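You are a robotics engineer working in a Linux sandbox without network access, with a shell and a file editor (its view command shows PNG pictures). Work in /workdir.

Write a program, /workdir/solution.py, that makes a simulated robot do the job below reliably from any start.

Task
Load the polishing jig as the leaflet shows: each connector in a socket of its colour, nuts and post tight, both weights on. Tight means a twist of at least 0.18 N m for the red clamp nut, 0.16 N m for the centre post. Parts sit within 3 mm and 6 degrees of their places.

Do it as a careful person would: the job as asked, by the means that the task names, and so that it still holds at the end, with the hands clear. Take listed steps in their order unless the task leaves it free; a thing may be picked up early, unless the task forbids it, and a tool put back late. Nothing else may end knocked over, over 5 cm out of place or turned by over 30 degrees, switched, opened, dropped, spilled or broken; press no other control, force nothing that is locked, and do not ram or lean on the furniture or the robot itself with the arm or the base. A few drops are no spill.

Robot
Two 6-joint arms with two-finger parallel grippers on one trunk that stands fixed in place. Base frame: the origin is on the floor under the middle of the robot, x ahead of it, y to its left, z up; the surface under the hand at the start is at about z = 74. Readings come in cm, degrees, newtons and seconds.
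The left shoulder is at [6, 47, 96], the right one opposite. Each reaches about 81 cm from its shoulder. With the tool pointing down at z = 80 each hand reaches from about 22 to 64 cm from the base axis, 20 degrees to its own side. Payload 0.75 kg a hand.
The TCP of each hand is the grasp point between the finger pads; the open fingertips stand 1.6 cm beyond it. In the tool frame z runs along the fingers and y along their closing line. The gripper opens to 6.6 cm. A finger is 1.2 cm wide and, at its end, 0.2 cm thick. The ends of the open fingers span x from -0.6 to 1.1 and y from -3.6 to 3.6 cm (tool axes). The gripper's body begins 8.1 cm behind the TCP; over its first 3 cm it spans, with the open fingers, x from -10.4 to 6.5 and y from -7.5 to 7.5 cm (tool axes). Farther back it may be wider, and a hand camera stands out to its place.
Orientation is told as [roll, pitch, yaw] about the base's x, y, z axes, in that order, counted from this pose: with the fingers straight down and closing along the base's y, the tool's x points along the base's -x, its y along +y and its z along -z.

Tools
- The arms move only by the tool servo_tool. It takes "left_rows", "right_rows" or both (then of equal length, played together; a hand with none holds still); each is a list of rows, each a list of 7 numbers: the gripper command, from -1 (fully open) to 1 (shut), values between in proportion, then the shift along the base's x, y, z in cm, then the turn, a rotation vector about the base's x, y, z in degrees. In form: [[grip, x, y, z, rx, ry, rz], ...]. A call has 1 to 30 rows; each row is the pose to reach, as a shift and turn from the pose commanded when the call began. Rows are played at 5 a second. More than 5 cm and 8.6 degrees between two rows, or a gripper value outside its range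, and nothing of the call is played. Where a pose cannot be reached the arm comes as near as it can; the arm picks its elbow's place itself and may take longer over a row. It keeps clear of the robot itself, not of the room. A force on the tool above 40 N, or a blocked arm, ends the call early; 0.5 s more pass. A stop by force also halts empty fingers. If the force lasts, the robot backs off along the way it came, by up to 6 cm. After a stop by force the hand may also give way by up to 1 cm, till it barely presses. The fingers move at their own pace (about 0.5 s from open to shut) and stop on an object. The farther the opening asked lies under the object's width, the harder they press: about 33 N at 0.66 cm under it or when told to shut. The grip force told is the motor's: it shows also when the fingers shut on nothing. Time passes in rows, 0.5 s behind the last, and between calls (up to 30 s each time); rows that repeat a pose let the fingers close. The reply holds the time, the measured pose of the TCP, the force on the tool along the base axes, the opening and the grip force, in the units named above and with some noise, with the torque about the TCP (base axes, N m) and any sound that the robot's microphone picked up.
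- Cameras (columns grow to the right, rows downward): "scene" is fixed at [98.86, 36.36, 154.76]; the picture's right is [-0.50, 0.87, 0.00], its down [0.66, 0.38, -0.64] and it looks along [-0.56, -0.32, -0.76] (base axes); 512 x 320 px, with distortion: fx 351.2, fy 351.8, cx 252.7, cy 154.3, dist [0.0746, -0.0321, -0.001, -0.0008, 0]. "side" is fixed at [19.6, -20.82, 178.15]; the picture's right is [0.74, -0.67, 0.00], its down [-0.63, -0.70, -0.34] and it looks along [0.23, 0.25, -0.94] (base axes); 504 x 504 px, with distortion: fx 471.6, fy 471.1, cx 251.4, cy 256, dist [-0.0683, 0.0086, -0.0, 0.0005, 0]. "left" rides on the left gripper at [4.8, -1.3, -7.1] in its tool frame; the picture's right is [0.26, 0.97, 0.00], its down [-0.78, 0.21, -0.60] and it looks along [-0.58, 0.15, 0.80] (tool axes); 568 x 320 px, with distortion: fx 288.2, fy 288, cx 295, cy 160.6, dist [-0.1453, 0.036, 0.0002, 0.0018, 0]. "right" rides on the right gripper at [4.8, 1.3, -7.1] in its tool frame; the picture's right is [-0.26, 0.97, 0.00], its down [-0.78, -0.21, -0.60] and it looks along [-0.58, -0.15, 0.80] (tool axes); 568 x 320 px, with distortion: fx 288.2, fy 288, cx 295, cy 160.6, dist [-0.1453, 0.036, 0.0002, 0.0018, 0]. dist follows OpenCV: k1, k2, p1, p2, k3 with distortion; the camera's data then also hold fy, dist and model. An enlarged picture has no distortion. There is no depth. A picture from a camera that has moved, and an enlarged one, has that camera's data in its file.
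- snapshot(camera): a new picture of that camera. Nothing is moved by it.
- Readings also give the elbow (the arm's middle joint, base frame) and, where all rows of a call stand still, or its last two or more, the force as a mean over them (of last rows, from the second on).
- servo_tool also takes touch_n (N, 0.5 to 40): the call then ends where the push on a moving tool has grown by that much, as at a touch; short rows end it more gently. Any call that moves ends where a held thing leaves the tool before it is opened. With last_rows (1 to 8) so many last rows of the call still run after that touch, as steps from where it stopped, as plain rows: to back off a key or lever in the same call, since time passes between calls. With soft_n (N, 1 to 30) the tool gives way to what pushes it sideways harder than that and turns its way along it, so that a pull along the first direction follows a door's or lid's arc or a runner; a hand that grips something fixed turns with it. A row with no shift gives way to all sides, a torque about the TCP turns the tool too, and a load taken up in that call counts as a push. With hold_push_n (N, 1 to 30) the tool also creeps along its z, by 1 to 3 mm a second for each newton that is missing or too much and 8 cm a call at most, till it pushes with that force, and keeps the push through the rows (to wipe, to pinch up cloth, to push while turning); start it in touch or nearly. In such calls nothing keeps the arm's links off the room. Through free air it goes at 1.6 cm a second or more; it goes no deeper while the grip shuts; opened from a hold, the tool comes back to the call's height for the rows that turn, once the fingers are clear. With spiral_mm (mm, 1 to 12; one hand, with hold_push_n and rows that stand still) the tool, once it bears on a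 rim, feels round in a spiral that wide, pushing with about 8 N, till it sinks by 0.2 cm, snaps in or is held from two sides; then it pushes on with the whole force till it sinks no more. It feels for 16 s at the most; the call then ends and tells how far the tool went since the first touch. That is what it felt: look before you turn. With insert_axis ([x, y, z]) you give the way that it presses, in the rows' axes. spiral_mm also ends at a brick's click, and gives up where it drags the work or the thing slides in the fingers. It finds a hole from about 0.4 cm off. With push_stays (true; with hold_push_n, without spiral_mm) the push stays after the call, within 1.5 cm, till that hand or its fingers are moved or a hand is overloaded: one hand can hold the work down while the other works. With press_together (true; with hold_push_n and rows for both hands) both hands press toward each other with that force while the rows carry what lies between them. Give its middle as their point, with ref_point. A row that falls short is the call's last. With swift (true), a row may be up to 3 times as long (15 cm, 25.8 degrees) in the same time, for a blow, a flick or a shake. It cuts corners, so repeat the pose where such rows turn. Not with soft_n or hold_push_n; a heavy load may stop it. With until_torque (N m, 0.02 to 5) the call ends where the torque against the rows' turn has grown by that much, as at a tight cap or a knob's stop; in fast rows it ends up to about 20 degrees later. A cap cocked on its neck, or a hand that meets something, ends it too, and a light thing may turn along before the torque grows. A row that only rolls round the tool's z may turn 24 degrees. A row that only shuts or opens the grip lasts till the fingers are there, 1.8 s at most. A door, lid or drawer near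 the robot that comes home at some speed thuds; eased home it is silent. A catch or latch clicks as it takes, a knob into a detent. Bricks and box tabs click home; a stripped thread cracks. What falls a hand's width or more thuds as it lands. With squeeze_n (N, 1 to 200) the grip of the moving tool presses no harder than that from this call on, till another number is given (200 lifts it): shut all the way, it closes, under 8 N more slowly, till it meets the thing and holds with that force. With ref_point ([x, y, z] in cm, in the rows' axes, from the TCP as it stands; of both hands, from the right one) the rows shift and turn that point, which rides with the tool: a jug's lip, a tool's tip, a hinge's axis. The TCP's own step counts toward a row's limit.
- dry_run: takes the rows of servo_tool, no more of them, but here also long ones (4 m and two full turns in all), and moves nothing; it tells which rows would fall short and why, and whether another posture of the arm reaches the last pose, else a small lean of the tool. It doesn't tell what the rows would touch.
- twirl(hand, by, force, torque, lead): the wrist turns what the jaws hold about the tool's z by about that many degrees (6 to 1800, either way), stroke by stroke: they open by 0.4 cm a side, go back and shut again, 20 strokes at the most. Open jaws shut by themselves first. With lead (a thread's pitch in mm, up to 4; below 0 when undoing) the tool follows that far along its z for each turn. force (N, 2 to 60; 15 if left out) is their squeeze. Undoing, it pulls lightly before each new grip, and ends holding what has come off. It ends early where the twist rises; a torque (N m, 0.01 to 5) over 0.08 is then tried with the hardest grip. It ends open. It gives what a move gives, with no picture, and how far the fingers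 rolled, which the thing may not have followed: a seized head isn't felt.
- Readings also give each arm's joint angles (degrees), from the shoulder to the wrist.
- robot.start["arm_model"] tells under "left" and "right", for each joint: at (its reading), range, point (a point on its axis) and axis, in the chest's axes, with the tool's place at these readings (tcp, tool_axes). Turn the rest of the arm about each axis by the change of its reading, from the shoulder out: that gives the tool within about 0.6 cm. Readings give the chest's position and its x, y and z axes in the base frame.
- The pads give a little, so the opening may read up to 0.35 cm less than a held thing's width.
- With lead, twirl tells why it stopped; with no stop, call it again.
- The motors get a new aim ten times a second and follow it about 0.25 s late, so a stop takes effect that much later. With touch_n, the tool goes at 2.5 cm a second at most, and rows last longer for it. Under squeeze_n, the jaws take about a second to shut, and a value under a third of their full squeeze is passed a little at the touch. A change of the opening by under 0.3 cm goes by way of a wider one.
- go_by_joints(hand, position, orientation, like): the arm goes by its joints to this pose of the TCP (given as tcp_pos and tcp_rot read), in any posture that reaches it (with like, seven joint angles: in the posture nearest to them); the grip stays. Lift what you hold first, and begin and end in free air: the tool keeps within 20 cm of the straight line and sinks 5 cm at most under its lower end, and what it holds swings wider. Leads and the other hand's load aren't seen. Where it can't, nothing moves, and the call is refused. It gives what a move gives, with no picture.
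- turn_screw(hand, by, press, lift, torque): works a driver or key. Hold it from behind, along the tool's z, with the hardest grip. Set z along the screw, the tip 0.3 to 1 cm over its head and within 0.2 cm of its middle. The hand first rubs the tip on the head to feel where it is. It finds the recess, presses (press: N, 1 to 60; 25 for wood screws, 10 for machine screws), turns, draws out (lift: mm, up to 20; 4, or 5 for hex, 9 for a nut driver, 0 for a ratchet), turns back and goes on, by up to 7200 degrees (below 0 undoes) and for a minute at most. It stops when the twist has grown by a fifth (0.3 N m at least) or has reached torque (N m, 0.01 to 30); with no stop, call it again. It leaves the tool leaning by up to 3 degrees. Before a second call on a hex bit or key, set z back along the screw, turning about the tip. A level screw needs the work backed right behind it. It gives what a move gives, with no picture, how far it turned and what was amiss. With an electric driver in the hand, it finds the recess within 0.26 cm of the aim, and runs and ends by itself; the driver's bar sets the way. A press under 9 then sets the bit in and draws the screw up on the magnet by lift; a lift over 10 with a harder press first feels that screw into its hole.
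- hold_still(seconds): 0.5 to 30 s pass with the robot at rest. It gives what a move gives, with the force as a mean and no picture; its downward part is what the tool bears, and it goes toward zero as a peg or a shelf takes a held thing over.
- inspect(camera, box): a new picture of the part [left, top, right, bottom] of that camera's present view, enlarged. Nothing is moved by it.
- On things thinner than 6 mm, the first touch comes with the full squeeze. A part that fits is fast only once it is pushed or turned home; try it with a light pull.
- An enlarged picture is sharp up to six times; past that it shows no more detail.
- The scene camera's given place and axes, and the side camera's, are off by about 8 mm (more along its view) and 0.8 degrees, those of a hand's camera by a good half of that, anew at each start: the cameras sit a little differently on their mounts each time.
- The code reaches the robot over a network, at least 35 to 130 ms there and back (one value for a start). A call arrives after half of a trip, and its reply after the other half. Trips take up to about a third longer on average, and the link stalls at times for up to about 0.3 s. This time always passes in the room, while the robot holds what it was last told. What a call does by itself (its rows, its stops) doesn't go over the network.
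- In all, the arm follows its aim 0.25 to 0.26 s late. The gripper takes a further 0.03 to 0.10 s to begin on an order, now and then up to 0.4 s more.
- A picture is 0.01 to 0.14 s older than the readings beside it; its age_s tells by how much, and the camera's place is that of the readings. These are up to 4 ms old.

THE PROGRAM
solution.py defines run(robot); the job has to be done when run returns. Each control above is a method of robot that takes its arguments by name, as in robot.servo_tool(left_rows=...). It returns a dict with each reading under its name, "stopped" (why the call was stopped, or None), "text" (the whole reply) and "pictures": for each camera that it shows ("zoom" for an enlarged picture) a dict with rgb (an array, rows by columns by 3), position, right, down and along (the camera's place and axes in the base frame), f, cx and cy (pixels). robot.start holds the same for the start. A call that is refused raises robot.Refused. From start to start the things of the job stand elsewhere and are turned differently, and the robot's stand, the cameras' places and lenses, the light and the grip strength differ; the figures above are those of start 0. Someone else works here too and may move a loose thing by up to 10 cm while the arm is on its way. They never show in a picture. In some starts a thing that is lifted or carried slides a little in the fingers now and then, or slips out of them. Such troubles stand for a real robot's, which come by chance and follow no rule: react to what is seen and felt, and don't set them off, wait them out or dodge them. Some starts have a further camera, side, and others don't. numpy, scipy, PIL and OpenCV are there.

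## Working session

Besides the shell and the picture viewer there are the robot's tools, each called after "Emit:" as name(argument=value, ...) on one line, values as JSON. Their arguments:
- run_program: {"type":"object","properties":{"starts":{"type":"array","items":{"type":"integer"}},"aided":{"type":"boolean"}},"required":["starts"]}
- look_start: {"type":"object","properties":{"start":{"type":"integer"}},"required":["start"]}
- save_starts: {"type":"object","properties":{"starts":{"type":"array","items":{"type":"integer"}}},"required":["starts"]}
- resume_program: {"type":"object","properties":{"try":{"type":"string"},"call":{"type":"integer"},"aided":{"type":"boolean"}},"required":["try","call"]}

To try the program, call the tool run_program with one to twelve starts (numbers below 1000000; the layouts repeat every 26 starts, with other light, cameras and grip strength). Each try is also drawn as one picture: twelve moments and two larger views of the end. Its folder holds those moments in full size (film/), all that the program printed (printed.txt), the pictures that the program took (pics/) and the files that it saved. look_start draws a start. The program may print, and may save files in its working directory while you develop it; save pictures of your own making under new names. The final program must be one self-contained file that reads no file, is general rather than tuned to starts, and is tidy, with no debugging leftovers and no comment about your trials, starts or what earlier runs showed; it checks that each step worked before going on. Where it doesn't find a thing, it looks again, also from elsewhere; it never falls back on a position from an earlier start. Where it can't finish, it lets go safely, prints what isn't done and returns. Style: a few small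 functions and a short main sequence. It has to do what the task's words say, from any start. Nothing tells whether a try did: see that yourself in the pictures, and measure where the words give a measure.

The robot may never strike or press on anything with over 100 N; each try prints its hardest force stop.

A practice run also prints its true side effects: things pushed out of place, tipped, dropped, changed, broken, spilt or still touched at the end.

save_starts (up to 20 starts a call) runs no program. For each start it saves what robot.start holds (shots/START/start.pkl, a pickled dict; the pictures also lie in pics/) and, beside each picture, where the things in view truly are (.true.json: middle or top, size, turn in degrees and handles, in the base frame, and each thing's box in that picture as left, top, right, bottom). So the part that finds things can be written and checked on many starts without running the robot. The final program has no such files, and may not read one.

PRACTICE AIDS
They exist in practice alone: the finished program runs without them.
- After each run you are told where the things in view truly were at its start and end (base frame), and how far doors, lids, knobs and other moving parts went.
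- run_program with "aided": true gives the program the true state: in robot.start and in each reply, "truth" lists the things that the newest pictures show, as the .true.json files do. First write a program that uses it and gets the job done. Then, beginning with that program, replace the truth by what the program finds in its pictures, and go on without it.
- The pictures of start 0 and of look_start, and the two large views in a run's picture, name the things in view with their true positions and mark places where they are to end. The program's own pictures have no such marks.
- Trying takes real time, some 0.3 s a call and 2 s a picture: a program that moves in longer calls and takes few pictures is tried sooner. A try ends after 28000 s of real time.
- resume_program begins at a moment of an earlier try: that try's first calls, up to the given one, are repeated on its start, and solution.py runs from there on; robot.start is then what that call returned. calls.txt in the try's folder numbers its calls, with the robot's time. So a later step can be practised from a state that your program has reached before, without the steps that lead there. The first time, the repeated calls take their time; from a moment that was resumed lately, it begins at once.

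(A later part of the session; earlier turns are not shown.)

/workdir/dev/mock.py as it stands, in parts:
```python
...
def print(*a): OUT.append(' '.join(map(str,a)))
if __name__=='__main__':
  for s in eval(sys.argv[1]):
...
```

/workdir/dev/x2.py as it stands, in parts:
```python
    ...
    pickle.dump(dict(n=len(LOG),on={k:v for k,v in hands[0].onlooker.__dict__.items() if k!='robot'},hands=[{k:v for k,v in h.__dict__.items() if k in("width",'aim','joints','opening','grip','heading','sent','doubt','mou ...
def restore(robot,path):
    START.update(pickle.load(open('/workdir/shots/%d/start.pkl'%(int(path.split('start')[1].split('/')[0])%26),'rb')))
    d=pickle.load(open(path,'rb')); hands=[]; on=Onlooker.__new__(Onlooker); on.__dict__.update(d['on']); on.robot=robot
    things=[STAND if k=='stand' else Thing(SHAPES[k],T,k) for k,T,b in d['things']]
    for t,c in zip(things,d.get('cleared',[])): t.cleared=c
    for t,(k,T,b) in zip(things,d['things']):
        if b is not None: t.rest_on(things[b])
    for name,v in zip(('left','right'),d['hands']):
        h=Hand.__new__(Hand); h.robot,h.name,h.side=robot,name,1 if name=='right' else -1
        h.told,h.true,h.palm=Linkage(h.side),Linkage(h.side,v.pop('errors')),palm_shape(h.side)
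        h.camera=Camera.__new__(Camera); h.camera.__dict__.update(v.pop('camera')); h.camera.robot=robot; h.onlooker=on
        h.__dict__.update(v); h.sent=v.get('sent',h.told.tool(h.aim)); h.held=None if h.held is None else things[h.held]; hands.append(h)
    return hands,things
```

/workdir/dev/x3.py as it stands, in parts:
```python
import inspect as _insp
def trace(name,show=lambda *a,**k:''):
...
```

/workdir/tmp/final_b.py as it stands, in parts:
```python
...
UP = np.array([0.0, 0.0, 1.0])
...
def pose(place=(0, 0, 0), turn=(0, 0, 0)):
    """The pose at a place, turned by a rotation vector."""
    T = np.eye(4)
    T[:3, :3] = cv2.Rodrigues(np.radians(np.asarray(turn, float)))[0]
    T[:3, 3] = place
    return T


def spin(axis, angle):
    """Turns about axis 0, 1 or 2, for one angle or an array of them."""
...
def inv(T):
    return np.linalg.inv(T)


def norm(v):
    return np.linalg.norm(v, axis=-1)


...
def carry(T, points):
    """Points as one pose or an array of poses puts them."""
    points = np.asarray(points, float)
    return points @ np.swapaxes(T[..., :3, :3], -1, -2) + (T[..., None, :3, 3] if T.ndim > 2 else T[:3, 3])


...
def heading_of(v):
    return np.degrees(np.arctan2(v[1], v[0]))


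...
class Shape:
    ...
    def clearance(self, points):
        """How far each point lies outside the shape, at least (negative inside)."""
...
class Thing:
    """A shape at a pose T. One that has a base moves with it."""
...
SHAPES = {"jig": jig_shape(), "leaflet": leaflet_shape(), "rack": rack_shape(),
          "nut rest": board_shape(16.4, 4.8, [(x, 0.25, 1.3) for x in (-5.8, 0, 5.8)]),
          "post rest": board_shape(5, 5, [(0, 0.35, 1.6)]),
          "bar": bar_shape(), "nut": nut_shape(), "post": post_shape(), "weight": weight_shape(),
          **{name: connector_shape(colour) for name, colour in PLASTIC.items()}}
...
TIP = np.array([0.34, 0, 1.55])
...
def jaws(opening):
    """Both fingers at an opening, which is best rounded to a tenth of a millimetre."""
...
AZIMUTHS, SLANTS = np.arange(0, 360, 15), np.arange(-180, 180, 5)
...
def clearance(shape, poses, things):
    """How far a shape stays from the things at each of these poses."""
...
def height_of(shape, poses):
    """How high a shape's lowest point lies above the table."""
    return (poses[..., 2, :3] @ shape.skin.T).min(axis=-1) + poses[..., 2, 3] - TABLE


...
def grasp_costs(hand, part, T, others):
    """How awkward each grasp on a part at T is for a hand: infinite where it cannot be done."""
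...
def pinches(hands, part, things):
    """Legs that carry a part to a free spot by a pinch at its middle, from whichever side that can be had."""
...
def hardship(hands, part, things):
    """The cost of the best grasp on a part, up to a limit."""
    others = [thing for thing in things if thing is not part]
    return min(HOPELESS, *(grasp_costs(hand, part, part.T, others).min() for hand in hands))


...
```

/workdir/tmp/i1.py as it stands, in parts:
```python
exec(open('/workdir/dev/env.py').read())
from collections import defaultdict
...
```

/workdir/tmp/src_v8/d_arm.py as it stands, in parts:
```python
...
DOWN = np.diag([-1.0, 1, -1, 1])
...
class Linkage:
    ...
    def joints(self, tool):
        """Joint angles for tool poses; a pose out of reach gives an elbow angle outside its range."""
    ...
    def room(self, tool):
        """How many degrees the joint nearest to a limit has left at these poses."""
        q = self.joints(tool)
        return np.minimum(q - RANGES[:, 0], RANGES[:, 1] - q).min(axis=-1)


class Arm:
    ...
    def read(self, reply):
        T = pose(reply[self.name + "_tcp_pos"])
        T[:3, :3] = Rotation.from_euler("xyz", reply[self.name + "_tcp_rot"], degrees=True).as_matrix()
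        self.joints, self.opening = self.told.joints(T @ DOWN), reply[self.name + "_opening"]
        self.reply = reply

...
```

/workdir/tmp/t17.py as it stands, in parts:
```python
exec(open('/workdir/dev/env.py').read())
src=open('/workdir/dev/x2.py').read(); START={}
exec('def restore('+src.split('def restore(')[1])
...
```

View /workdir/runs/035_start145/film.png

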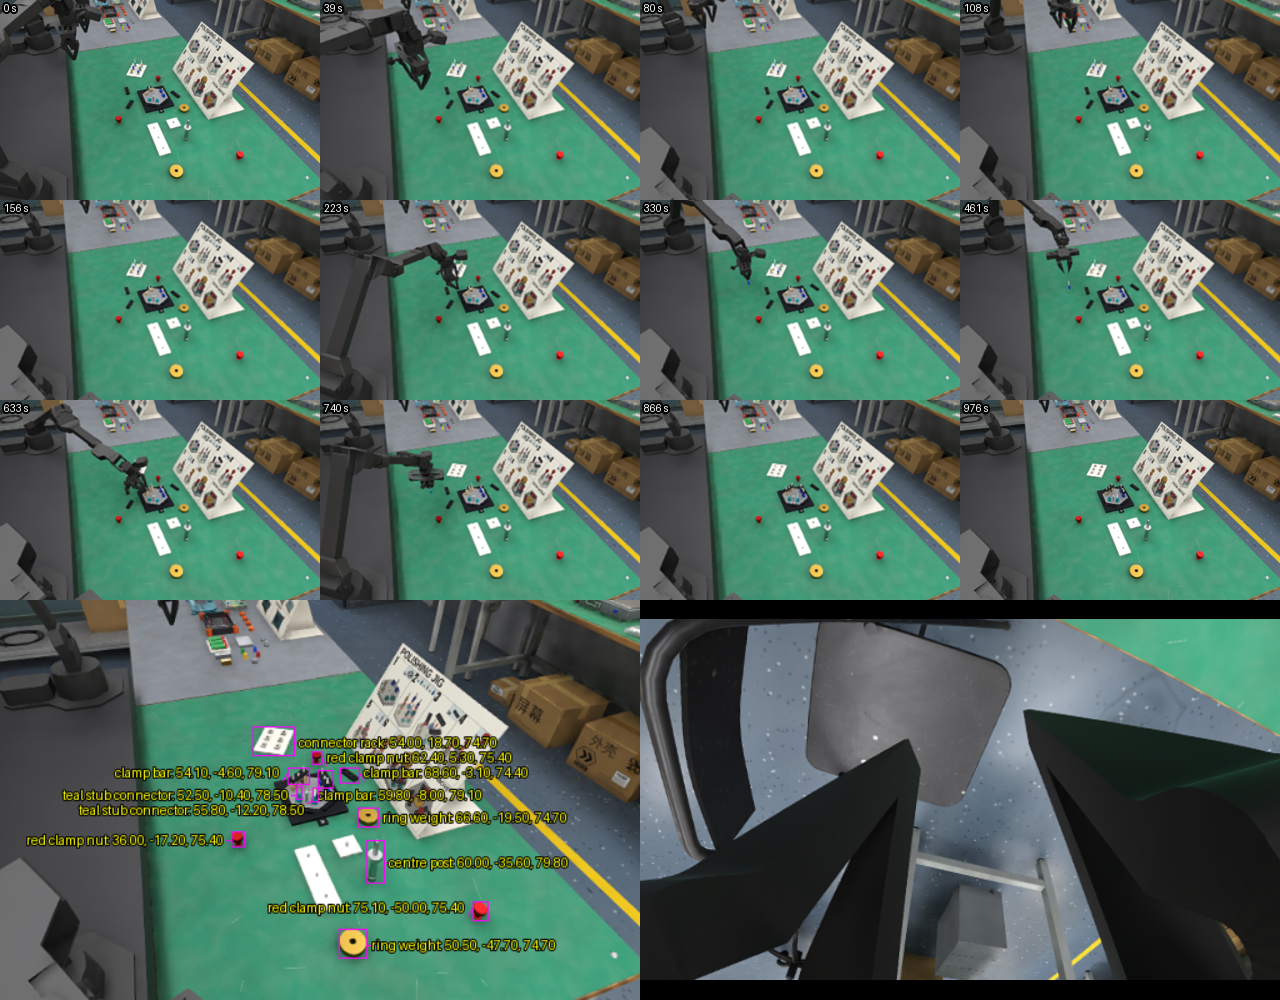

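```bash
cd /workdir; sed -n 60,210p src/f_plan.py; cat src/g_move.py; grep -n -E "haul|clearing_leg|THINGS|^> pick|set_down" runs/034_start119/trace.txt | cut -c1-700 | head -20
```

```text
    tools = T @ GRIPS[part.kind].poses
    tips = carry(tools, TIP + [(-0.51, 0, 0), (0.51, 0, 0)])[..., 2].min(axis=-1) - TABLE
    tools[..., 2, 3] += np.clip(height_of(part.shape, T) + 0.17 - tips, 0, 0.9)
    return tools


def elbow_room(hand, tools, span, others):
    """How free the fingers and the palm are at these tool poses and on the way there, in the fingers' measure."""
    free = np.full(len(tools), 9.0)
    for shape, back in ((jaws(gape(span)), 0), (hand.palm, 0), (jaws(round(span, 2)), 0), (jaws(gape(span)), 2),
                        (hand.palm, 6)):
        able = free > GRAZE
        if able.any():
            poses = tools[able] @ pose(-UP * back)
            least = clearance(shape, poses, others)
            if shape is hand.palm:
                least = np.minimum(least, height_of(shape, poses)) - 0.5
                least = np.minimum(least / 3, least)
            free[able] = np.where(height_of(shape, poses) > 0.05, np.minimum(free[able], least), GRAZE)
    return free


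def grasp_costs(hand, part, T, others):
    """How awkward each grasp on a part at T is for a hand: infinite where it cannot be done."""
    grips, tools = GRIPS[part.kind], tools_for(part, raised(T, max(0, -height_of(part.shape, T))))
    costs = np.full(tools.shape[:2], np.inf)
    for span in np.unique(grips.spans[grips.spans > 0]):
        able = (tools[..., 2, 2] < -0.2) & (np.abs(tools[..., 2, 1]) < 0.2) & (grips.spans == span)[:, None]
        able[able] = hand.true.room(tools[able]) > 1
        if able.any():
            some = tools[able]
            room = np.min([hand.true.room(poses) for poses in (some, raised(some, 4), some @ BACK)], axis=0)
            free, elbow = elbow_room(hand, some, span, others), hand.true.joints(some)[:, 2]
            cost = 3 * np.exp(-room / 7) + 2 * np.exp((30 - elbow) / 12) + 5 * np.exp(-free / 0.17) + 3 * some[:, 2, 2]
            costs[able] = np.where((room > 0.5) & (free > GRAZE), cost + 3 + (span > 5), np.inf)
    return costs + (np.abs(SLANTS - 50) > 45) + np.abs(grips.skews)[:, None] / 15


def placings(hands, part, T, others, turns):
    """The poses of a part at T, turned about its axis, with the costs [pose, hand, azimuth, slant] of holding it."""
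    costs = np.array([grasp_costs(hand, part, T, others) for hand in hands], np.float32)
    return T @ spin(2, turns), np.array([np.roll(costs, -turn // 15, axis=1) for turn in turns])


def free_spots(part, others, count):
    """Places on the table that both hands reach well, with more room about them for a taller part."""
    spots = np.array(list(product(np.arange(29, 52, 1.5), np.arange(-30, 30, 1.5), [TABLE])))
    taken = cKDTree(np.concatenate([carry(thing.T, thing.shape.skin)[:, :2] for thing in others if thing is not STAND]))
    room = np.minimum(taken.query(spots[:, :2])[0], max(7, part.shape.high[2]))
    room[np.any([t.shape.clearance(carry(inv(t.T), spots + 0.3 * UP)) < 0 for t in others], axis=0)] = 0
    chosen = []
    for k in np.argsort(0.4 * np.abs(spots[:, 1]) + 0.6 * np.abs(spots[:, 0] - 36) - 2.5 * room):
        if room[k] > 3 and len(chosen) < count and all(norm(spots[k] - other) > 7 for other in chosen):
            chosen.append(spots[k])
    return chosen


def resting(part, spot, heading, tilt):
    """The pose of a part that touches the table at that tilt, with its grip over the spot."""
    T = pose(spot) @ spin(2, heading) @ spin(1, tilt) @ pose(-GRIPS[part.kind].point)
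    return raised(T, -height_of(part.shape, T))


def stopovers(hands, part, others):
    """Poses in which to set a part down on the table, the costs of doing so, and those of taking it up again."""
    lying, tilt = GRIPS[part.kind].lying, tilt_of(part.T)
    ways = [(spot, 0, 0, 0) for spot in free_spots(part, others, 5)]
    if tilt > 45 and part.kind not in ("bar", "weight"):
        ways += [(spot, heading, lying + 28 * (tilt > 120), lying)
                 for spot, *_ in ways[:3] for heading in range(0, 360, 30)]
    found = []
    for spot, heading, held, rest in ways:
        poses, put = placings(hands, part, resting(part, spot, heading, held), others, AZIMUTHS)
        take = put if rest == held else placings(hands, part, resting(part, spot, heading, rest), others, AZIMUTHS)[1]
        found.append((poses, put[:, :, GRIPS[part.kind].square], take))
    return [np.concatenate(column) for column in zip(*found)]


def plan(hands, part, seat, things, stops=(0, 3)):
    """The next leg of a part's cheapest way to its seat, with so few to so many stopovers."""
    grips, others = GRIPS[part.kind], [thing for thing in things if thing is not part]
    ends, last = placings(hands, part, seat.T, others, grips.turns)
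    last = np.max([np.roll(last, k, axis=2) for k in range(4 if seat.threaded else 1)], axis=0)
    costs = last = last[:, :, grips.square]
    if stops[1]:
        poses, put, take = stopovers(hands, part, others)
        ends = np.r_[ends, poses]
        for _ in range(stops[1]):
            onward = (take + costs.min(axis=0)).min(axis=(1, 2, 3), keepdims=True)
            costs = np.r_[last, put + onward + DETOUR]
    total = costs + [grasp_costs(hand, part, part.T, others) for hand in hands]
    total[:len(last) * stops[0]] = np.inf
    end, hand, *grip = np.unravel_index(total.argmin(), total.shape)
    return Leg(total.min(), hands[hand], part, tuple(grip), ends[end])


def pinches(hands, part, things):
    """Legs that carry a part to a free spot by a pinch at its middle, from whichever side that can be had."""
    x, y, z = carry(part.T, (part.shape.low + part.shape.high) / 2)
    mark = Thing(SHAPES["weight"], pose((x, y, z - 0.4)), "pinch", part)
    ends, put, _ = stopovers(hands, mark, things)
    total = put + [grasp_costs(hand, mark, mark.T, things) for hand in hands]
    end, hand, *grip = np.unravel_index(total.argmin(), total.shape)
    yield Leg(total.min(), hands[hand], part, tuple(grip), raised(ends[end], z - 0.4 - TABLE), mark)


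def drags(hands, bar, things):
    """Legs that draw a bar along its length, with the shut fingertips hooked in its leading hole."""
    others = [thing for thing in things if thing is not bar]
    for way, far in product((-1, 1), (3, 5, 7, 9)):
        path = bar.T @ np.array([pose((way * k, 0, 0.1)) for k in range(1, far + 1)])
        mark = Thing(SHAPES["weight"], bar.T @ pose((1.9 * way, 0, 0.8)), "hook", bar)
        end, after = mark.T @ pose((way * far, 0, 0)), hardship(hands, Thing(bar.shape, path[-1], "bar"), others)
        if after < HOPELESS and clearance(bar.shape, path, others).min() > 0:
            total = np.array([sum(grasp_costs(hand, mark, T, others) for T in (mark.T, end)) for hand in hands])
            hand, *grip = np.unravel_index(total.argmin(), total.shape)
            yield Leg(total.min() + after, hands[hand], bar, tuple(grip), end, mark)


def rough_plan(hands, part, things):
    """The best leg for a part that no proper grasp reaches."""
    flat_bar = part.kind == "bar" and tilt_of(part.T) < 10
    return min(*pinches(hands, part, things), *(drags(hands, part, things) if flat_bar else ()),
               Leg(np.inf, None, part, None, None), key=lambda leg: leg.cost)


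def hardship(hands, part, things):
    """The cost of the best grasp on a part, up to a limit."""
    others = [thing for thing in things if thing is not part]
    return min(HOPELESS, *(grasp_costs(hand, part, part.T, others).min() for hand in hands))


def in_the_way(hands, part, seats, things):
    """Whether a part will be hard to reach when its turn comes, or makes another part or a seat so."""
    turn = max(k for k, seat in enumerate(seats) if seat.kind == part.kind)
    others = [thing for thing in things if thing is not part]
    near = [thing for thing in others + seats[:turn] if thing.kind in GRIPS
            and norm(gap(thing.T, part.T)[:2]) < 5 + 1.3 * part.shape.high[2]]
    return hardship(hands, part, others + seats[:turn]) > max(hardship(hands, part, others) + 2, 5) or any(
        hardship(hands, thing, things) > hardship(hands, thing, others) + 3 for thing in near)


def nearest_stopover(hand, things):
    """A pose in which a hand can leave its load on the table."""
    part, others = hand.held, [thing for thing in things if thing is not hand.held]
    part.T = hand.tool @ hand.hold
    poses, put, _ = stopovers([hand], part, others)
    misfit = norm(gap(GRIPS[part.kind].poses.reshape(-1, 4, 4), inv(hand.hold)))
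    return poses[put.reshape(len(poses), -1)[:, misfit.argmin()].argmin()]


# ---------------------------------------------------------------- moving

MIDDLE = np.array([53, 0, TABLE])
FINE = np.array([0.05, 0.05, 0.15, 1.2, 1.2, 1.5])
ROUTES = sorted(product((0, 2, 4, 7, 10, 14, 19), (0, 12, 25, 40)), key=lambda route: route[0] + 0.3 * route[1])


def eased(count):
    s = np.linspace(0, 1, count + 1)[1:]
    return s * s * (3 - 2 * s)


def ramp(start, end, pace):
    return start + np.outer(eased(int(np.abs(end - start).max() / pace) + 2), end - start)


def leeway(hand, joints, things):
    """How far the hand and its load stay from everything along a path of joint angles."""
    tools = hand.true.tool(joints)
    others = [thing for thing in things if thing is not hand.held]
    bodies = [(piece.shape, tools @ inv(hand.tool) @ piece.T) for piece in hand.body()]
    return min(np.minimum(clearance(shape, poses, others), height_of(shape, poses)).min() - 0.5 * (shape is hand.palm)
               for shape, poses in bodies)


def travel(hand, goal, things):
    """Go through free air to a tool pose, lifted and drawn in as far as the things on the way ask."""
    start, end, found = hand.joints, hand.true.joints(goal), []
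    if np.abs(end - start).max() < 1:
        return
    need = min(1.5, leeway(hand, np.array([start, end]), things) + 0.5)
    for lift, draw in ROUTES:
        up, back = np.array([0, -lift, 0, 0, 0, 0]), np.array([0, -0.6, 1, 0, 0, 0]) * draw
        stops = [start, start + up, start + up + back, end + up + back, end + up, end]
        legs = [ramp(a, b, 4) for a, b in zip(stops, stops[1:]) if np.abs(b - a).max() > 0]
        found.append((leeway(hand, np.concatenate(legs[1:-1] if lift else legs), things), legs))
        if found[-1][0] >= need:
            break
    free, legs = max(found, key=lambda route: route[0])
    if free < 0:
        raise Trouble("the way is blocked")
    hand.follow(np.concatenate(legs))


def glide(hand, goal, pace=1.0):
    """Go straight to a tool pose, so many cm a row."""
    start = hand.tool
    step = gap(goal, start)
    path = np.array([nudge(start, s * step) for s in eased(int(max(norm(step[:3]) / pace, norm(step[3:]) / 4)) + 2)])
    hand.follow(hand.true.joints(path))


def settle(hand, goal, point, slack=FINE):
    """Trim till a point that rides with the tool is where the goal puts it."""
    for _ in range(6):
        miss = gap(hand.tool @ point, goal @ point)
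        if norm(miss[:3]) > 2 or norm(miss[3:]) > 12:
            raise Trouble("the hand did not get there")
        if norm(miss / slack) < 1.6 or not hand.trim(goal, point, slack):
            break


def set_jaws(hand, opening):
    hand.grip = float(np.clip(1 - 2 * opening / OPEN, -1, 1))
    hand.play([hand.aim] * 2)


def parking(hand):
    """A high pose at the arm's own side, swung outward as far as it takes to leave the onlooker's view free."""
    wrists, tools = hand.told.frames(np.array([(waist, -14, 113, 0, 81, 0) for waist in (0, -30, -55)]))
    aside = norm(np.cross(wrists[:, :3, 3] - MIDDLE, unit(hand.onlooker.T[:3, 3] - MIDDLE)))
    return tools[np.minimum(aside, 15).argmax()]


def park(hands, things):
    for hand in hands:
        if norm(gap(hand.tool, parking(hand))[:3]) > 3:
            travel(hand, parking(hand), things)


def outlook(hand, target, things, turn, slant, far, roll=0, floor=TABLE):
    """A free pose in reach from which the camera sees a target, so many degrees round from the shoulder's side."""
    outward = unit((target - hand.true.foot[:3, 3]) * (1, 1, 0))
    T = spin(2, heading_of(outward) + turn) @ spin(1, -slant) @ DOWN @ spin(2, roll)
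    T[:3, 3] = target - carry(T @ hand.mount, (0, -0.2 * far, far))
    T[2, 3] = max(T[2, 3], floor)
    for _ in range(25):
        if hand.true.room(T) < 3:
            T = pose(-outward) @ T
        elif leeway(hand, hand.true.joints(T[None]), things) < 2:
            T = raised(T, 1)
        else:
            return T
    return None
96:THINGS stand[5.0, 0.0, 74.0]/0 jig[56.5, -7.7, 76.2]/0 leaflet[74.6, -7.6, 74.4]/0 rack[54.1, 19.0, 74.1]/0 blue[53.9, 14.9, 74.7]/0 beige[50.5, 17.0, 74.7]/0 teal[55.8, 18.0, 74.7]/0 blue[52.4, 20.1, 74.7]/0 beige[57.7, 21.0, 74.7]/0 teal[54.3, 23.1, 74.7]/0 weight[67.1, -19.1, 74.0]/1 nut[62.8, 5.6, 74.0]/0 bar[67.3, -8.0, 74.0]/0 nut rest[50.4, -31.3, 73.5]/0 nut[36.7, -16.4, 74.0]/0 bar[44.6, 2.6, 74.0]/0 weight[51.3, -47.4, 74.0]/1 bar[43.6, -7.8, 74.0]/0 post rest[58.5, -25.1, 74.9]/0 nut[75.9, -49.5, 74.0]/0 post[60.7, -35.2, 74.0]/0
98:  < clearing_leg c131 ('bar', array([ 70.93, -18.32,  74.8 ]), True)
99:> haul c131 right bar az300 sl50 [67.95 -9.83 74.8 ] 18.5
109:THINGS blue[53.9, 14.9, 74.7]/0 beige[50.5, 17.0, 74.7]/0 teal[55.8, 18.0, 74.7]/0 blue[52.4, 20.1, 74.7]/0 beige[57.7, 21.0, 74.7]/0 teal[54.3, 23.1, 74.7]/0 weight[67.1, -19.1, 74.0]/1 nut[62.8, 5.6, 74.0]/0 nut[36.7, -16.4, 74.0]/0 bar[44.6, 2.6, 74.0]/0 weight[51.3, -47.4, 74.0]/1 bar[43.6, -7.8, 74.0]/0 nut[75.9, -49.5, 74.0]/0 post[60.7, -35.2, 74.0]/0 bar[70.3, -16.0, 74.0]/0
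110:  < clearing_leg c158 None
112:> pick c158 left blue az270 sl5 [52.37 20.09 74.74] tilt 0
118:> set_down c169 [36.5  7.5 74. ] tilt 0
121:  < clearing_leg c180 None
123:> pick c181 right blue az330 sl30 [36.44  7.63 74.07] tilt 0
157:  < clearing_leg c243 None
159:> pick c245 left blue az270 sl15 [54.11 14.92 74.6 ] tilt 0
165:> set_down c259 [36.5  0.  74. ] tilt 0
168:  < clearing_leg c271 None
170:> pick c273 right blue az90 sl45 [36.45  0.11 74.05] tilt 1
191:  < clearing_leg c317 None
193:> pick c319 left beige az255 sl50 [50.67 17.06 74.65] tilt 0
216:  < clearing_leg c368 None
218:> pick c368 left beige az300 sl40 [57.88 21.06 74.62] tilt 0
247:  < clearing_leg c434 None
249:> pick c434 left teal az345 sl45 [54.45 23.04 74.62] tilt 0
```

```bash
cd /workdir && cat > tmp/b1.py <<'E'
exec(open('/workdir/dev/env.py').read())
START={}
exec('def restore('+open('/workdir/dev/x2.py').read().split('def restore(')[1].split('import inspect')[0])
hands,things=restore(None,'/workdir/runs/034_start119/state_survey.pkl')
jig=things[1]; print(jig.T[:3,3])
bar=[t for t in things if t.kind=='bar' and t.T[0,3]>60][0]; print(bar.T[:3,3],heading_of(bar.T[:,0]))
B0=bar.T
def put(dx,dy): bar.T=pose((dx,dy,0))@B0
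if __name__=='__main__':
    put(1.8,5.3)
    others=[t for t in things if t is not bar]
    print('hardship',hardship(hands,bar,things))
    for way in (-1,0,1):
        mark = Thing(SHAPES["weight"], bar.T @ pose((1.9 * way, 0, 0.8)), "hook", bar)
        for h in hands:
            c=grasp_costs(h,mark,mark.T,others); c0=grasp_costs(h,mark,mark.T,[])
            print(way,h.name,mark.T[:3,3],c.min(),np.isfinite(c).sum(),'free',c0.min(),np.isfinite(c0).sum(),[(AZIMUTHS[a],SLANTS[s]) for a,s in zip(*np.unravel_index([c.argmin()],c.shape))])
    for way in (-1,1):
        for far in (3,5,7,9,11,13,15):
            T=bar.T@pose((way*far,0,.1)); print(way,far,T[:3,3],hardship(hands,Thing(bar.shape,T,'bar'),others),clearance(bar.shape,T[None],others))
    for h in hands: print(h.name,grasp_costs(h,bar,bar.T,[]).min())
    print([ (l.cost) for l in pinches(hands,bar,things)])
E
python3 tmp/b1.py; sed -n 1,110p src/d_arm.py
```

```text
[56.51 -7.69 76.2 ]
[67.32 -8.04 74.  ] 109.32206424680608
hardship 20
-1 left [69.75 -4.53 74.8 ] inf 0 free inf 0 [(np.int64(0), np.int64(-180))]
-1 right [69.75 -4.53 74.8 ] inf 0 free inf 0 [(np.int64(0), np.int64(-180))]
0 left [69.12 -2.74 74.8 ] inf 0 free inf 0 [(np.int64(0), np.int64(-180))]
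0 right [69.12 -2.74 74.8 ] inf 0 free inf 0 [(np.int64(0), np.int64(-180))]
1 left [68.49 -0.95 74.8 ] inf 0 free inf 0 [(np.int64(0), np.int64(-180))]
1 right [68.49 -0.95 74.8 ] inf 0 free inf 0 [(np.int64(0), np.int64(-180))]
-1 3 [70.11 -5.57 74.1 ] 20 [9.]
-1 5 [70.78 -7.46 74.1 ] 20 [2.05]
-1 7 [71.44 -9.34 74.1 ] 20 [1.13]
-1 9 [ 72.1  -11.23  74.1 ] 20 [0.63]
-1 11 [ 72.76 -13.12  74.1 ] 20 [0.09]
-1 13 [ 73.42 -15.01  74.1 ] 20 [-0.31]
-1 15 [ 74.08 -16.89  74.1 ] 20 [-0.51]
1 3 [68.13  0.09 74.1 ] 20 [9.]
1 5 [67.47  1.98 74.1 ] 20 [1.36]
1 7 [66.81  3.87 74.1 ] 20 [0.97]
1 9 [66.14  5.76 74.1 ] 20 [0.97]
1 11 [65.48  7.64 74.1 ] 20 [0.97]
1 13 [64.82  9.53 74.1 ] 7.114533279188098 [0.97]
1 15 [64.16 11.42 74.1 ] 7.8163334449942665 [1.4]
left inf
right inf
[np.float64(inf)]


# ---------------------------------------------------------------- the arms

class Trouble(Exception):
    """A step did not work."""


DOWN = np.diag([-1.0, 1, -1, 1])
RANGES = np.array([(-120, 120), (-50, 69.3), (14, 160), (-150, 150), (13, 115), (-168, 168)])
SETS = np.array(list(product((0, 1), repeat=6)))
JITTER = np.array([0.07, 0.17, 0.17, 0.03, 0.03, 0.03])

# How far the aim must lead each joint that moves down (first row) or up its range: a fixed part,
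# and a part for each cm that the tool sinks with a degree of that joint, with more for a heavy load.
LAGS = np.array([[-0.15, -0.11, -0.68, -0.1, -0.15, -0.16], [0.15, 0.47, -0.02, 0.1, 0.15, 0.16]])
SAGS = np.array([[0, 2.75, 0, 1.3, 0.65, 0], [0, 0.87, 0, 1.3, 0.65, 0]])
LOAD_SAGS = np.array([[0, 0.35, 0.35, 0, 0, 0], [0, 0.1, 0.1, 0, 0, 0]])


class Linkage:
    """An arm's geometry. Its errors are six joint offsets, two link lengths, the tool's pose and the foot's."""

    SIGMAS = np.array([1.0, 1.0, 1.0, 2, 2, 2, 0.2, 0.2, 0.12, 0.12, 0.2, 0.3, 0.7, 0.3, 4, 4, 0.4, 0.5, 0.5, 4])

    def __init__(self, side, errors=np.zeros(20)):
        self.errors, self.offsets = errors, errors[:6]
        self.signs = np.array([side, 1, 1, side, 1, side])
        self.upper, self.fore = np.array([5.955, 0, 30 + errors[6]]), 30 + errors[7]
        self.hand = pose((0, 0, 19.97)) @ pose(errors[8:11], errors[11:14])
        self.foot = pose(errors[14:17] + (6, -47 * side, 96), errors[17:])

    def frames(self, joints):
        """The forearm's frame at the wrist, and the tool's."""
        q = np.moveaxis((joints + self.offsets) * self.signs, -1, 0)
        elbow = self.foot @ spin(2, q[0]) @ spin(1, q[1]) @ pose(self.upper) @ spin(1, q[2])
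        wrist = elbow @ pose((0, 0, self.fore)) @ spin(2, q[3])
        return wrist, wrist @ spin(1, q[4]) @ spin(2, q[5]) @ self.hand

    def tool(self, joints):
        return self.frames(joints)[1]

    def joints(self, tool):
        """Joint angles for tool poses; a pose out of reach gives an elbow angle outside its range."""
        T = inv(self.foot) @ tool @ inv(self.hand)
        x, y, z = np.moveaxis(T[..., :3, 3], -1, 0)
        upper, crank = norm(self.upper), np.arctan2(self.upper[0], self.upper[2])
        stretch = (x * x + y * y + z * z - upper ** 2 - self.fore ** 2) / (2 * upper * self.fore)
        bend = np.arccos(np.clip(stretch, -1, 1))
        rise = np.arctan2(np.hypot(x, y), z) - np.arctan2(self.fore * np.sin(bend), upper + self.fore * np.cos(bend))
        waist, shoulder, elbow = np.degrees([np.arctan2(y, x), rise - crank, bend + crank])
        M = spin(1, -shoulder - elbow) @ spin(2, -waist) @ T
        wrist = np.degrees([np.arctan2(M[..., 1, 2], M[..., 0, 2]), np.arccos(np.clip(M[..., 2, 2], -1, 1)),
                            np.arctan2(M[..., 2, 1], -M[..., 2, 0])])
        return np.stack([waist, shoulder, elbow, *wrist], axis=-1) * self.signs - self.offsets

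    def room(self, tool):
        """How many degrees the joint nearest to a limit has left at these poses."""
        q = self.joints(tool)
        return np.minimum(q - RANGES[:, 0], RANGES[:, 1] - q).min(axis=-1)


class Arm:
    """One arm: what it is told (aim, and as a pose sent), what it reads (joints), and where its tool truly is."""

    def __init__(self, robot, name):
        self.robot, self.name, self.side = robot, name, 1 if name == "right" else -1
        self.told, self.true = Linkage(self.side), Linkage(self.side)
        self.palm = palm_shape(self.side)
        self.heading, self.grip, self.held = np.zeros(6, int), -1.0, None
        self.read(robot.start)
        self.aim, self.sent = self.joints, self.told.tool(self.joints)

    def read(self, reply):
        T = pose(reply[self.name + "_tcp_pos"])
        T[:3, :3] = Rotation.from_euler("xyz", reply[self.name + "_tcp_rot"], degrees=True).as_matrix()
        self.joints, self.opening = self.told.joints(T @ DOWN), reply[self.name + "_opening"]
        self.reply = reply

    def order(self, control, **arguments):
        try:
            self.read(getattr(self.robot, control)(**arguments))
        except self.robot.Refused as refusal:
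            raise Trouble(f"a move was refused ({refusal})") from None

    @property
    def tool(self):
        return self.true.tool(self.joints)

    def swing(self, joints):
        """Go by the joints, through free air; afterwards the aim is known for sure."""
        T = self.told.tool(joints)
        angles = Rotation.from_matrix((T @ DOWN)[:3, :3]).as_euler("xyz", degrees=True)
        self.order("go_by_joints", hand=self.name, position=T[:3, 3].tolist(), orientation=angles.tolist(),
                   like=np.insert(joints, 2, 0).tolist())
        self.aim, self.sent = joints, T

    def play(self, aims):
        """Send joint aims as rows, rounded as the robot takes them, with more between any two that lie far apart."""
        aims, rows = [np.clip(aim, RANGES[:, 0] - 0.6, RANGES[:, 1] + 0.6) for aim in aims], []
        for a, b in zip([self.aim, *aims], aims):
            step = gap(self.told.tool(b), self.told.tool(a))
            count = int(max(norm(step[:3]) / 4.2, norm(step[3:]) / 7.5, np.abs(b - a).max() / 12)) + 1
            rows += list(np.linspace(a, b, count + 1)[1:])
        while rows:
            steps = gap(self.told.tool(np.array(rows[:30])), self.sent).round(2)
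            count = np.append(norm(steps[:, 3:]) > 75, True).argmax()
            self.order("servo_tool", **{self.name + "_rows": np.insert(steps[:count], 0, self.grip, axis=1).tolist()})
            self.aim, self.sent, rows = rows[count - 1], nudge(self.sent, steps[count - 1]), rows[count:]
            if self.reply["stopped"]:
```

```bash
cd /workdir && cat > tmp/b2.py <<'E'
__name__='x'
exec(open('/workdir/tmp/b1.py').read())
put(1.8,5.3)
others=[t for t in things if t is not bar]
for h in hands: print(h.name,h.true.errors)
for h,way in ((hands[1],-1),(hands[0],1)):
    P=carry(bar.T,(1.9*way,0,0.8)); out=P-h.true.foot[:3,3]; print(h.name,P,norm(out[:2]),heading_of(out))
    for depth in (0.0,0.5):
      for s in (40,45,50,52,55,58,60,63):
        T=spin(2,heading_of(out))@spin(1,-s)@DOWN; T[:3,3]=P-UP*depth-T[:3,:3]@TIP
        q=h.true.joints(T); wr=inv(h.true.foot)@T@inv(h.true.hand)
        print(depth,s,q,f'wrist dist {norm(wr[:3,3]):.2f} of {norm(h.true.upper)+h.true.fore:.2f} room {h.true.room(T):.1f} palm h {height_of(h.palm,T):.2f} clr {clearance(h.palm,T[None],others)} fingers {clearance(jaws(0.0),T[None],others)}')
E
python3 tmp/b2.py; sed -n 110,170p src/d_arm.py
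```

```text
[56.51 -7.69 76.2 ]
[67.32 -8.04 74.  ] 109.32206424680608
left [-0.01 -0.2  -0.53 -1.03  0.84 -1.89 -0.   -0.03 -0.05 -0.01 -0.01 -0.13  0.46  0.04  0.2  -0.16 -0.19  0.14  0.39  0.1 ]
right [ 0.01  0.02 -0.13  0.88 -2.37 -0.21 -0.01  0.03 -0.05  0.02  0.06  0.06  0.31 -0.   -0.14 -0.17 -0.   -0.19 -0.02  0.14]
right [69.75 -4.53 74.8 ] 76.80892757081881 33.71782836960617
0.0 40 [33.55 82.78 11.36 -0.58 47.93  0.1 ] wrist dist 63.24 of 60.61 room -13.5 palm h 3.02 clr [-0.24] fingers [1.59]
0.0 45 [33.55 84.04 11.36 -0.56 41.68  0.07] wrist dist 61.95 of 60.61 room -14.7 palm h 2.14 clr [-0.73] fingers [1.17]
0.0 50 [33.55 85.44 11.36 -0.53 35.27  0.04] wrist dist 60.82 of 60.61 room -16.1 palm h 1.25 clr [-0.94] fingers [0.72]
0.0 52 [33.55 81.53 20.46 -0.46 28.08 -0.04] wrist dist 60.42 of 60.61 room -12.2 palm h 0.89 clr [-1.08] fingers [0.55]
0.0 55 [33.56 78.09 29.3  -0.29 19.68 -0.22] wrist dist 59.87 of 60.61 room -8.8 palm h 0.35 clr [-1.02] fingers [0.31]
0.0 58 [33.56 76.55 34.41  0.01 13.12 -0.52] wrist dist 59.39 of 60.61 room -7.2 palm h -0.19 clr [-1.31] fingers [0.09]
0.0 60 [33.56 75.98 36.92  0.47  9.18 -0.98] wrist dist 59.11 of 60.61 room -6.7 palm h -0.54 clr [-1.52] fingers [-0.09]
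0.0 63 [33.56 75.58 39.82  5.7   3.68 -6.21] wrist dist 58.75 of 60.61 room -9.3 palm h -1.08 clr [-1.58] fingers [-0.3]
0.5 40 [33.55 83.23 11.36 -0.58 47.48  0.1 ] wrist dist 63.28 of 60.61 room -13.9 palm h 2.52 clr [-0.53] fingers [1.22]
0.5 45 [33.55 84.5  11.36 -0.56 41.22  0.07] wrist dist 62.00 of 60.61 room -15.2 palm h 1.64 clr [-0.89] fingers [0.8]
0.5 50 [33.55 85.91 11.36 -0.53 34.81  0.04] wrist dist 60.88 of 60.61 room -16.6 palm h 0.75 clr [-1.02] fingers [0.43]
0.5 52 [33.55 82.87 18.72 -0.46 28.49 -0.03] wrist dist 60.49 of 60.61 room -13.6 palm h 0.39 clr [-1.02] fingers [0.3]
0.5 55 [33.56 79.03 28.37 -0.29 19.68 -0.21] wrist dist 59.94 of 60.61 room -9.7 palm h -0.15 clr [-1.17] fingers [0.02]
0.5 58 [33.56 77.42 33.61  0.01 13.05 -0.52] wrist dist 59.47 of 60.61 room -8.1 palm h -0.69 clr [-1.34] fingers [-0.17]
0.5 60 [33.56 76.83 36.15  0.48  9.09 -0.99] wrist dist 59.20 of 60.61 room -7.5 palm h -1.04 clr [-1.53] fingers [-0.29]
0.5 63 [33.56 76.44 39.06  6.14  3.59 -6.66] wrist dist 58.85 of 60.61 room -9.4 palm h -1.58 clr [-1.59] fingers [-0.47]
left [68.49 -0.95 74.8 ] 78.51418766953404 -37.49261329223536
0.0 40 [37.55 82.51 11.76  1.13 44.77  1.74] wrist dist 64.95 of 60.55 room -13.2 palm h 3.02 clr [0.9] fingers [1.14]
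0.0 45 [37.54 83.72 11.76  1.16 38.56  1.7 ] wrist dist 63.66 of 60.55 room -14.4 palm h 2.14 clr [0.8] fingers [0.81]
0.0 50 [37.54 85.08 11.76  1.21 32.2   1.64] wrist dist 62.53 of 60.55 room -15.8 palm h 1.25 clr [0.5] fingers [0.39]
0.0 52 [37.54 85.66 11.76  1.24 29.62  1.61] wrist dist 62.12 of 60.55 room -16.4 palm h 0.89 clr [0.49] fingers [0.14]
0.0 55 [37.54 86.57 11.76  1.29 25.71  1.56] wrist dist 61.57 of 60.55 room -17.3 palm h 0.35 clr [0.56] fingers [-0.23]
0.0 58 [37.53 87.52 11.76  1.36 21.76  1.49] wrist dist 61.09 of 60.55 room -18.2 palm h -0.19 clr [0.64] fingers [-0.57]
0.0 60 [37.53 88.18 11.76  1.42 19.1   1.43] wrist dist 60.81 of 60.55 room -18.9 palm h -0.54 clr [0.61] fingers [-0.76]
0.0 63 [37.53 85.81 18.57  1.68 11.65  1.15] wrist dist 60.45 of 60.55 room -16.5 palm h -1.08 clr [0.25] fingers [-1.]
0.5 40 [37.55 82.95 11.76  1.13 44.33  1.74] wrist dist 64.98 of 60.55 room -13.6 palm h 2.52 clr [0.82] fingers [1.02]
0.5 45 [37.54 84.17 11.76  1.17 38.11  1.7 ] wrist dist 63.71 of 60.55 room -14.9 palm h 1.64 clr [0.53] fingers [0.62]
0.5 50 [37.54 85.54 11.76  1.22 31.74  1.64] wrist dist 62.59 of 60.55 room -16.2 palm h 0.75 clr [0.5] fingers [0.]
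0.5 52 [37.54 86.12 11.76  1.24 29.16  1.61] wrist dist 62.19 of 60.55 room -16.8 palm h 0.39 clr [0.6] fingers [-0.24]
0.5 55 [37.53 87.03 11.76  1.29 25.25  1.55] wrist dist 61.64 of 60.55 room -17.7 palm h -0.15 clr [0.68] fingers [-0.53]
0.5 58 [37.53 87.99 11.76  1.36 21.29  1.48] wrist dist 61.17 of 60.55 room -18.7 palm h -0.69 clr [0.43] fingers [-0.8]
0.5 60 [37.53 88.64 11.76  1.43 18.64  1.41] wrist dist 60.89 of 60.55 room -19.3 palm h -1.04 clr [0.22] fingers [-0.96]
0.5 63 [37.53 88.47 14.14  1.61 13.43  1.23] wrist dist 60.54 of 60.55 room -19.2 palm h -1.58 clr [-0.11] fingers [-1.05]
            if self.reply["stopped"]:
                self.aim, self.sent = self.joints, self.told.tool(self.joints)
                raise Trouble("the arm was " + self.reply["stopped"])

    def lag(self, joints, heading):
        """How far the aim must lead each joint to keep it moving down (0) or up (1) its range."""
        heights = self.told.tool(joints + 0.1 * np.eye(7, 6))[:, 2, 3]
        heavy = bool(self.held) and self.held.kind in ("post", "weight")
        return (LAGS + (SAGS + heavy * LOAD_SAGS) * (heights[:6] - heights[6]) / 0.1)[heading, range(6)]

    def follow(self, path):
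        """Move through joint angles, one row each, with the aim leading by what friction holds back."""
        aims, last = [], self.joints
        for joints in path:
            moving = np.abs(joints - last) > 0.1
            self.heading = np.where(moving, joints > last, self.heading)
            last = np.where(moving, joints, last)
            aims.append(joints + self.lag(joints, self.heading))
        self.play(aims)

    def trim(self, goal, point, slack, pressing=False):
        """One small move toward a tool pose, by only those joints whose jitter is worth it. Tells if any was."""
        here = self.tool @ point
        moves = gap(self.true.tool(self.joints + 0.01 * np.eye(6)) @ point, here).T / 0.01 / slack[:, None]
        miss = gap(goal @ point, here) / slack
        sets = SETS[SETS[:, 1] >= pressing]
        A = moves * sets[:, None]
        steps = np.linalg.solve(A.transpose(0, 2, 1) @ A + 0.05 * np.eye(6), (miss @ A)[..., None])
        best = (norm((A @ steps)[..., 0] - miss) ** 2 + sets @ (norm(moves.T) * JITTER) ** 2).argmin()
        used, target = sets[best] > 0, self.joints + steps[best, :, 0]
        if not used.any():
            return False
        self.heading = np.where(used, target > self.joints, self.heading)
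        lead, back = self.lag(target, self.heading), self.lag(target, 1 - self.heading)
        aim = target + np.where(used, lead, (lead + back) / 2)
        left = (0.3, 0.08, 0) if np.abs(aim - self.aim).max() > 0.8 else (0,)
        self.play([aim + (self.aim - aim) * share for share in left])
        return True

    def drift(self):
        """How the tool moves for each degree of the shoulder."""
        return gap(self.true.tool(self.joints + 0.1 * np.eye(6)[1]), self.tool)[:3] / 0.1

    def tap(self, depth):
        """Sink by the shoulder alone, which leaves the other joints stuck, so deep or till something is met."""
        top, least, self.heading[1] = self.tool[2, 3], 0.55, 1
        step = np.eye(6)[1] * 0.15 / -self.drift()[2]
        start = np.where(step > 0, self.joints + self.lag(self.joints, self.heading), self.aim)
        for k in range(1, 14):
            self.play([start + k * step])
            sunk = top - self.tool[2, 3]
            behind = 0.15 * k - sunk
            least = min(least, behind) if sunk > 0.06 else least
            if sunk > depth or behind > least + 0.22:
                return
```

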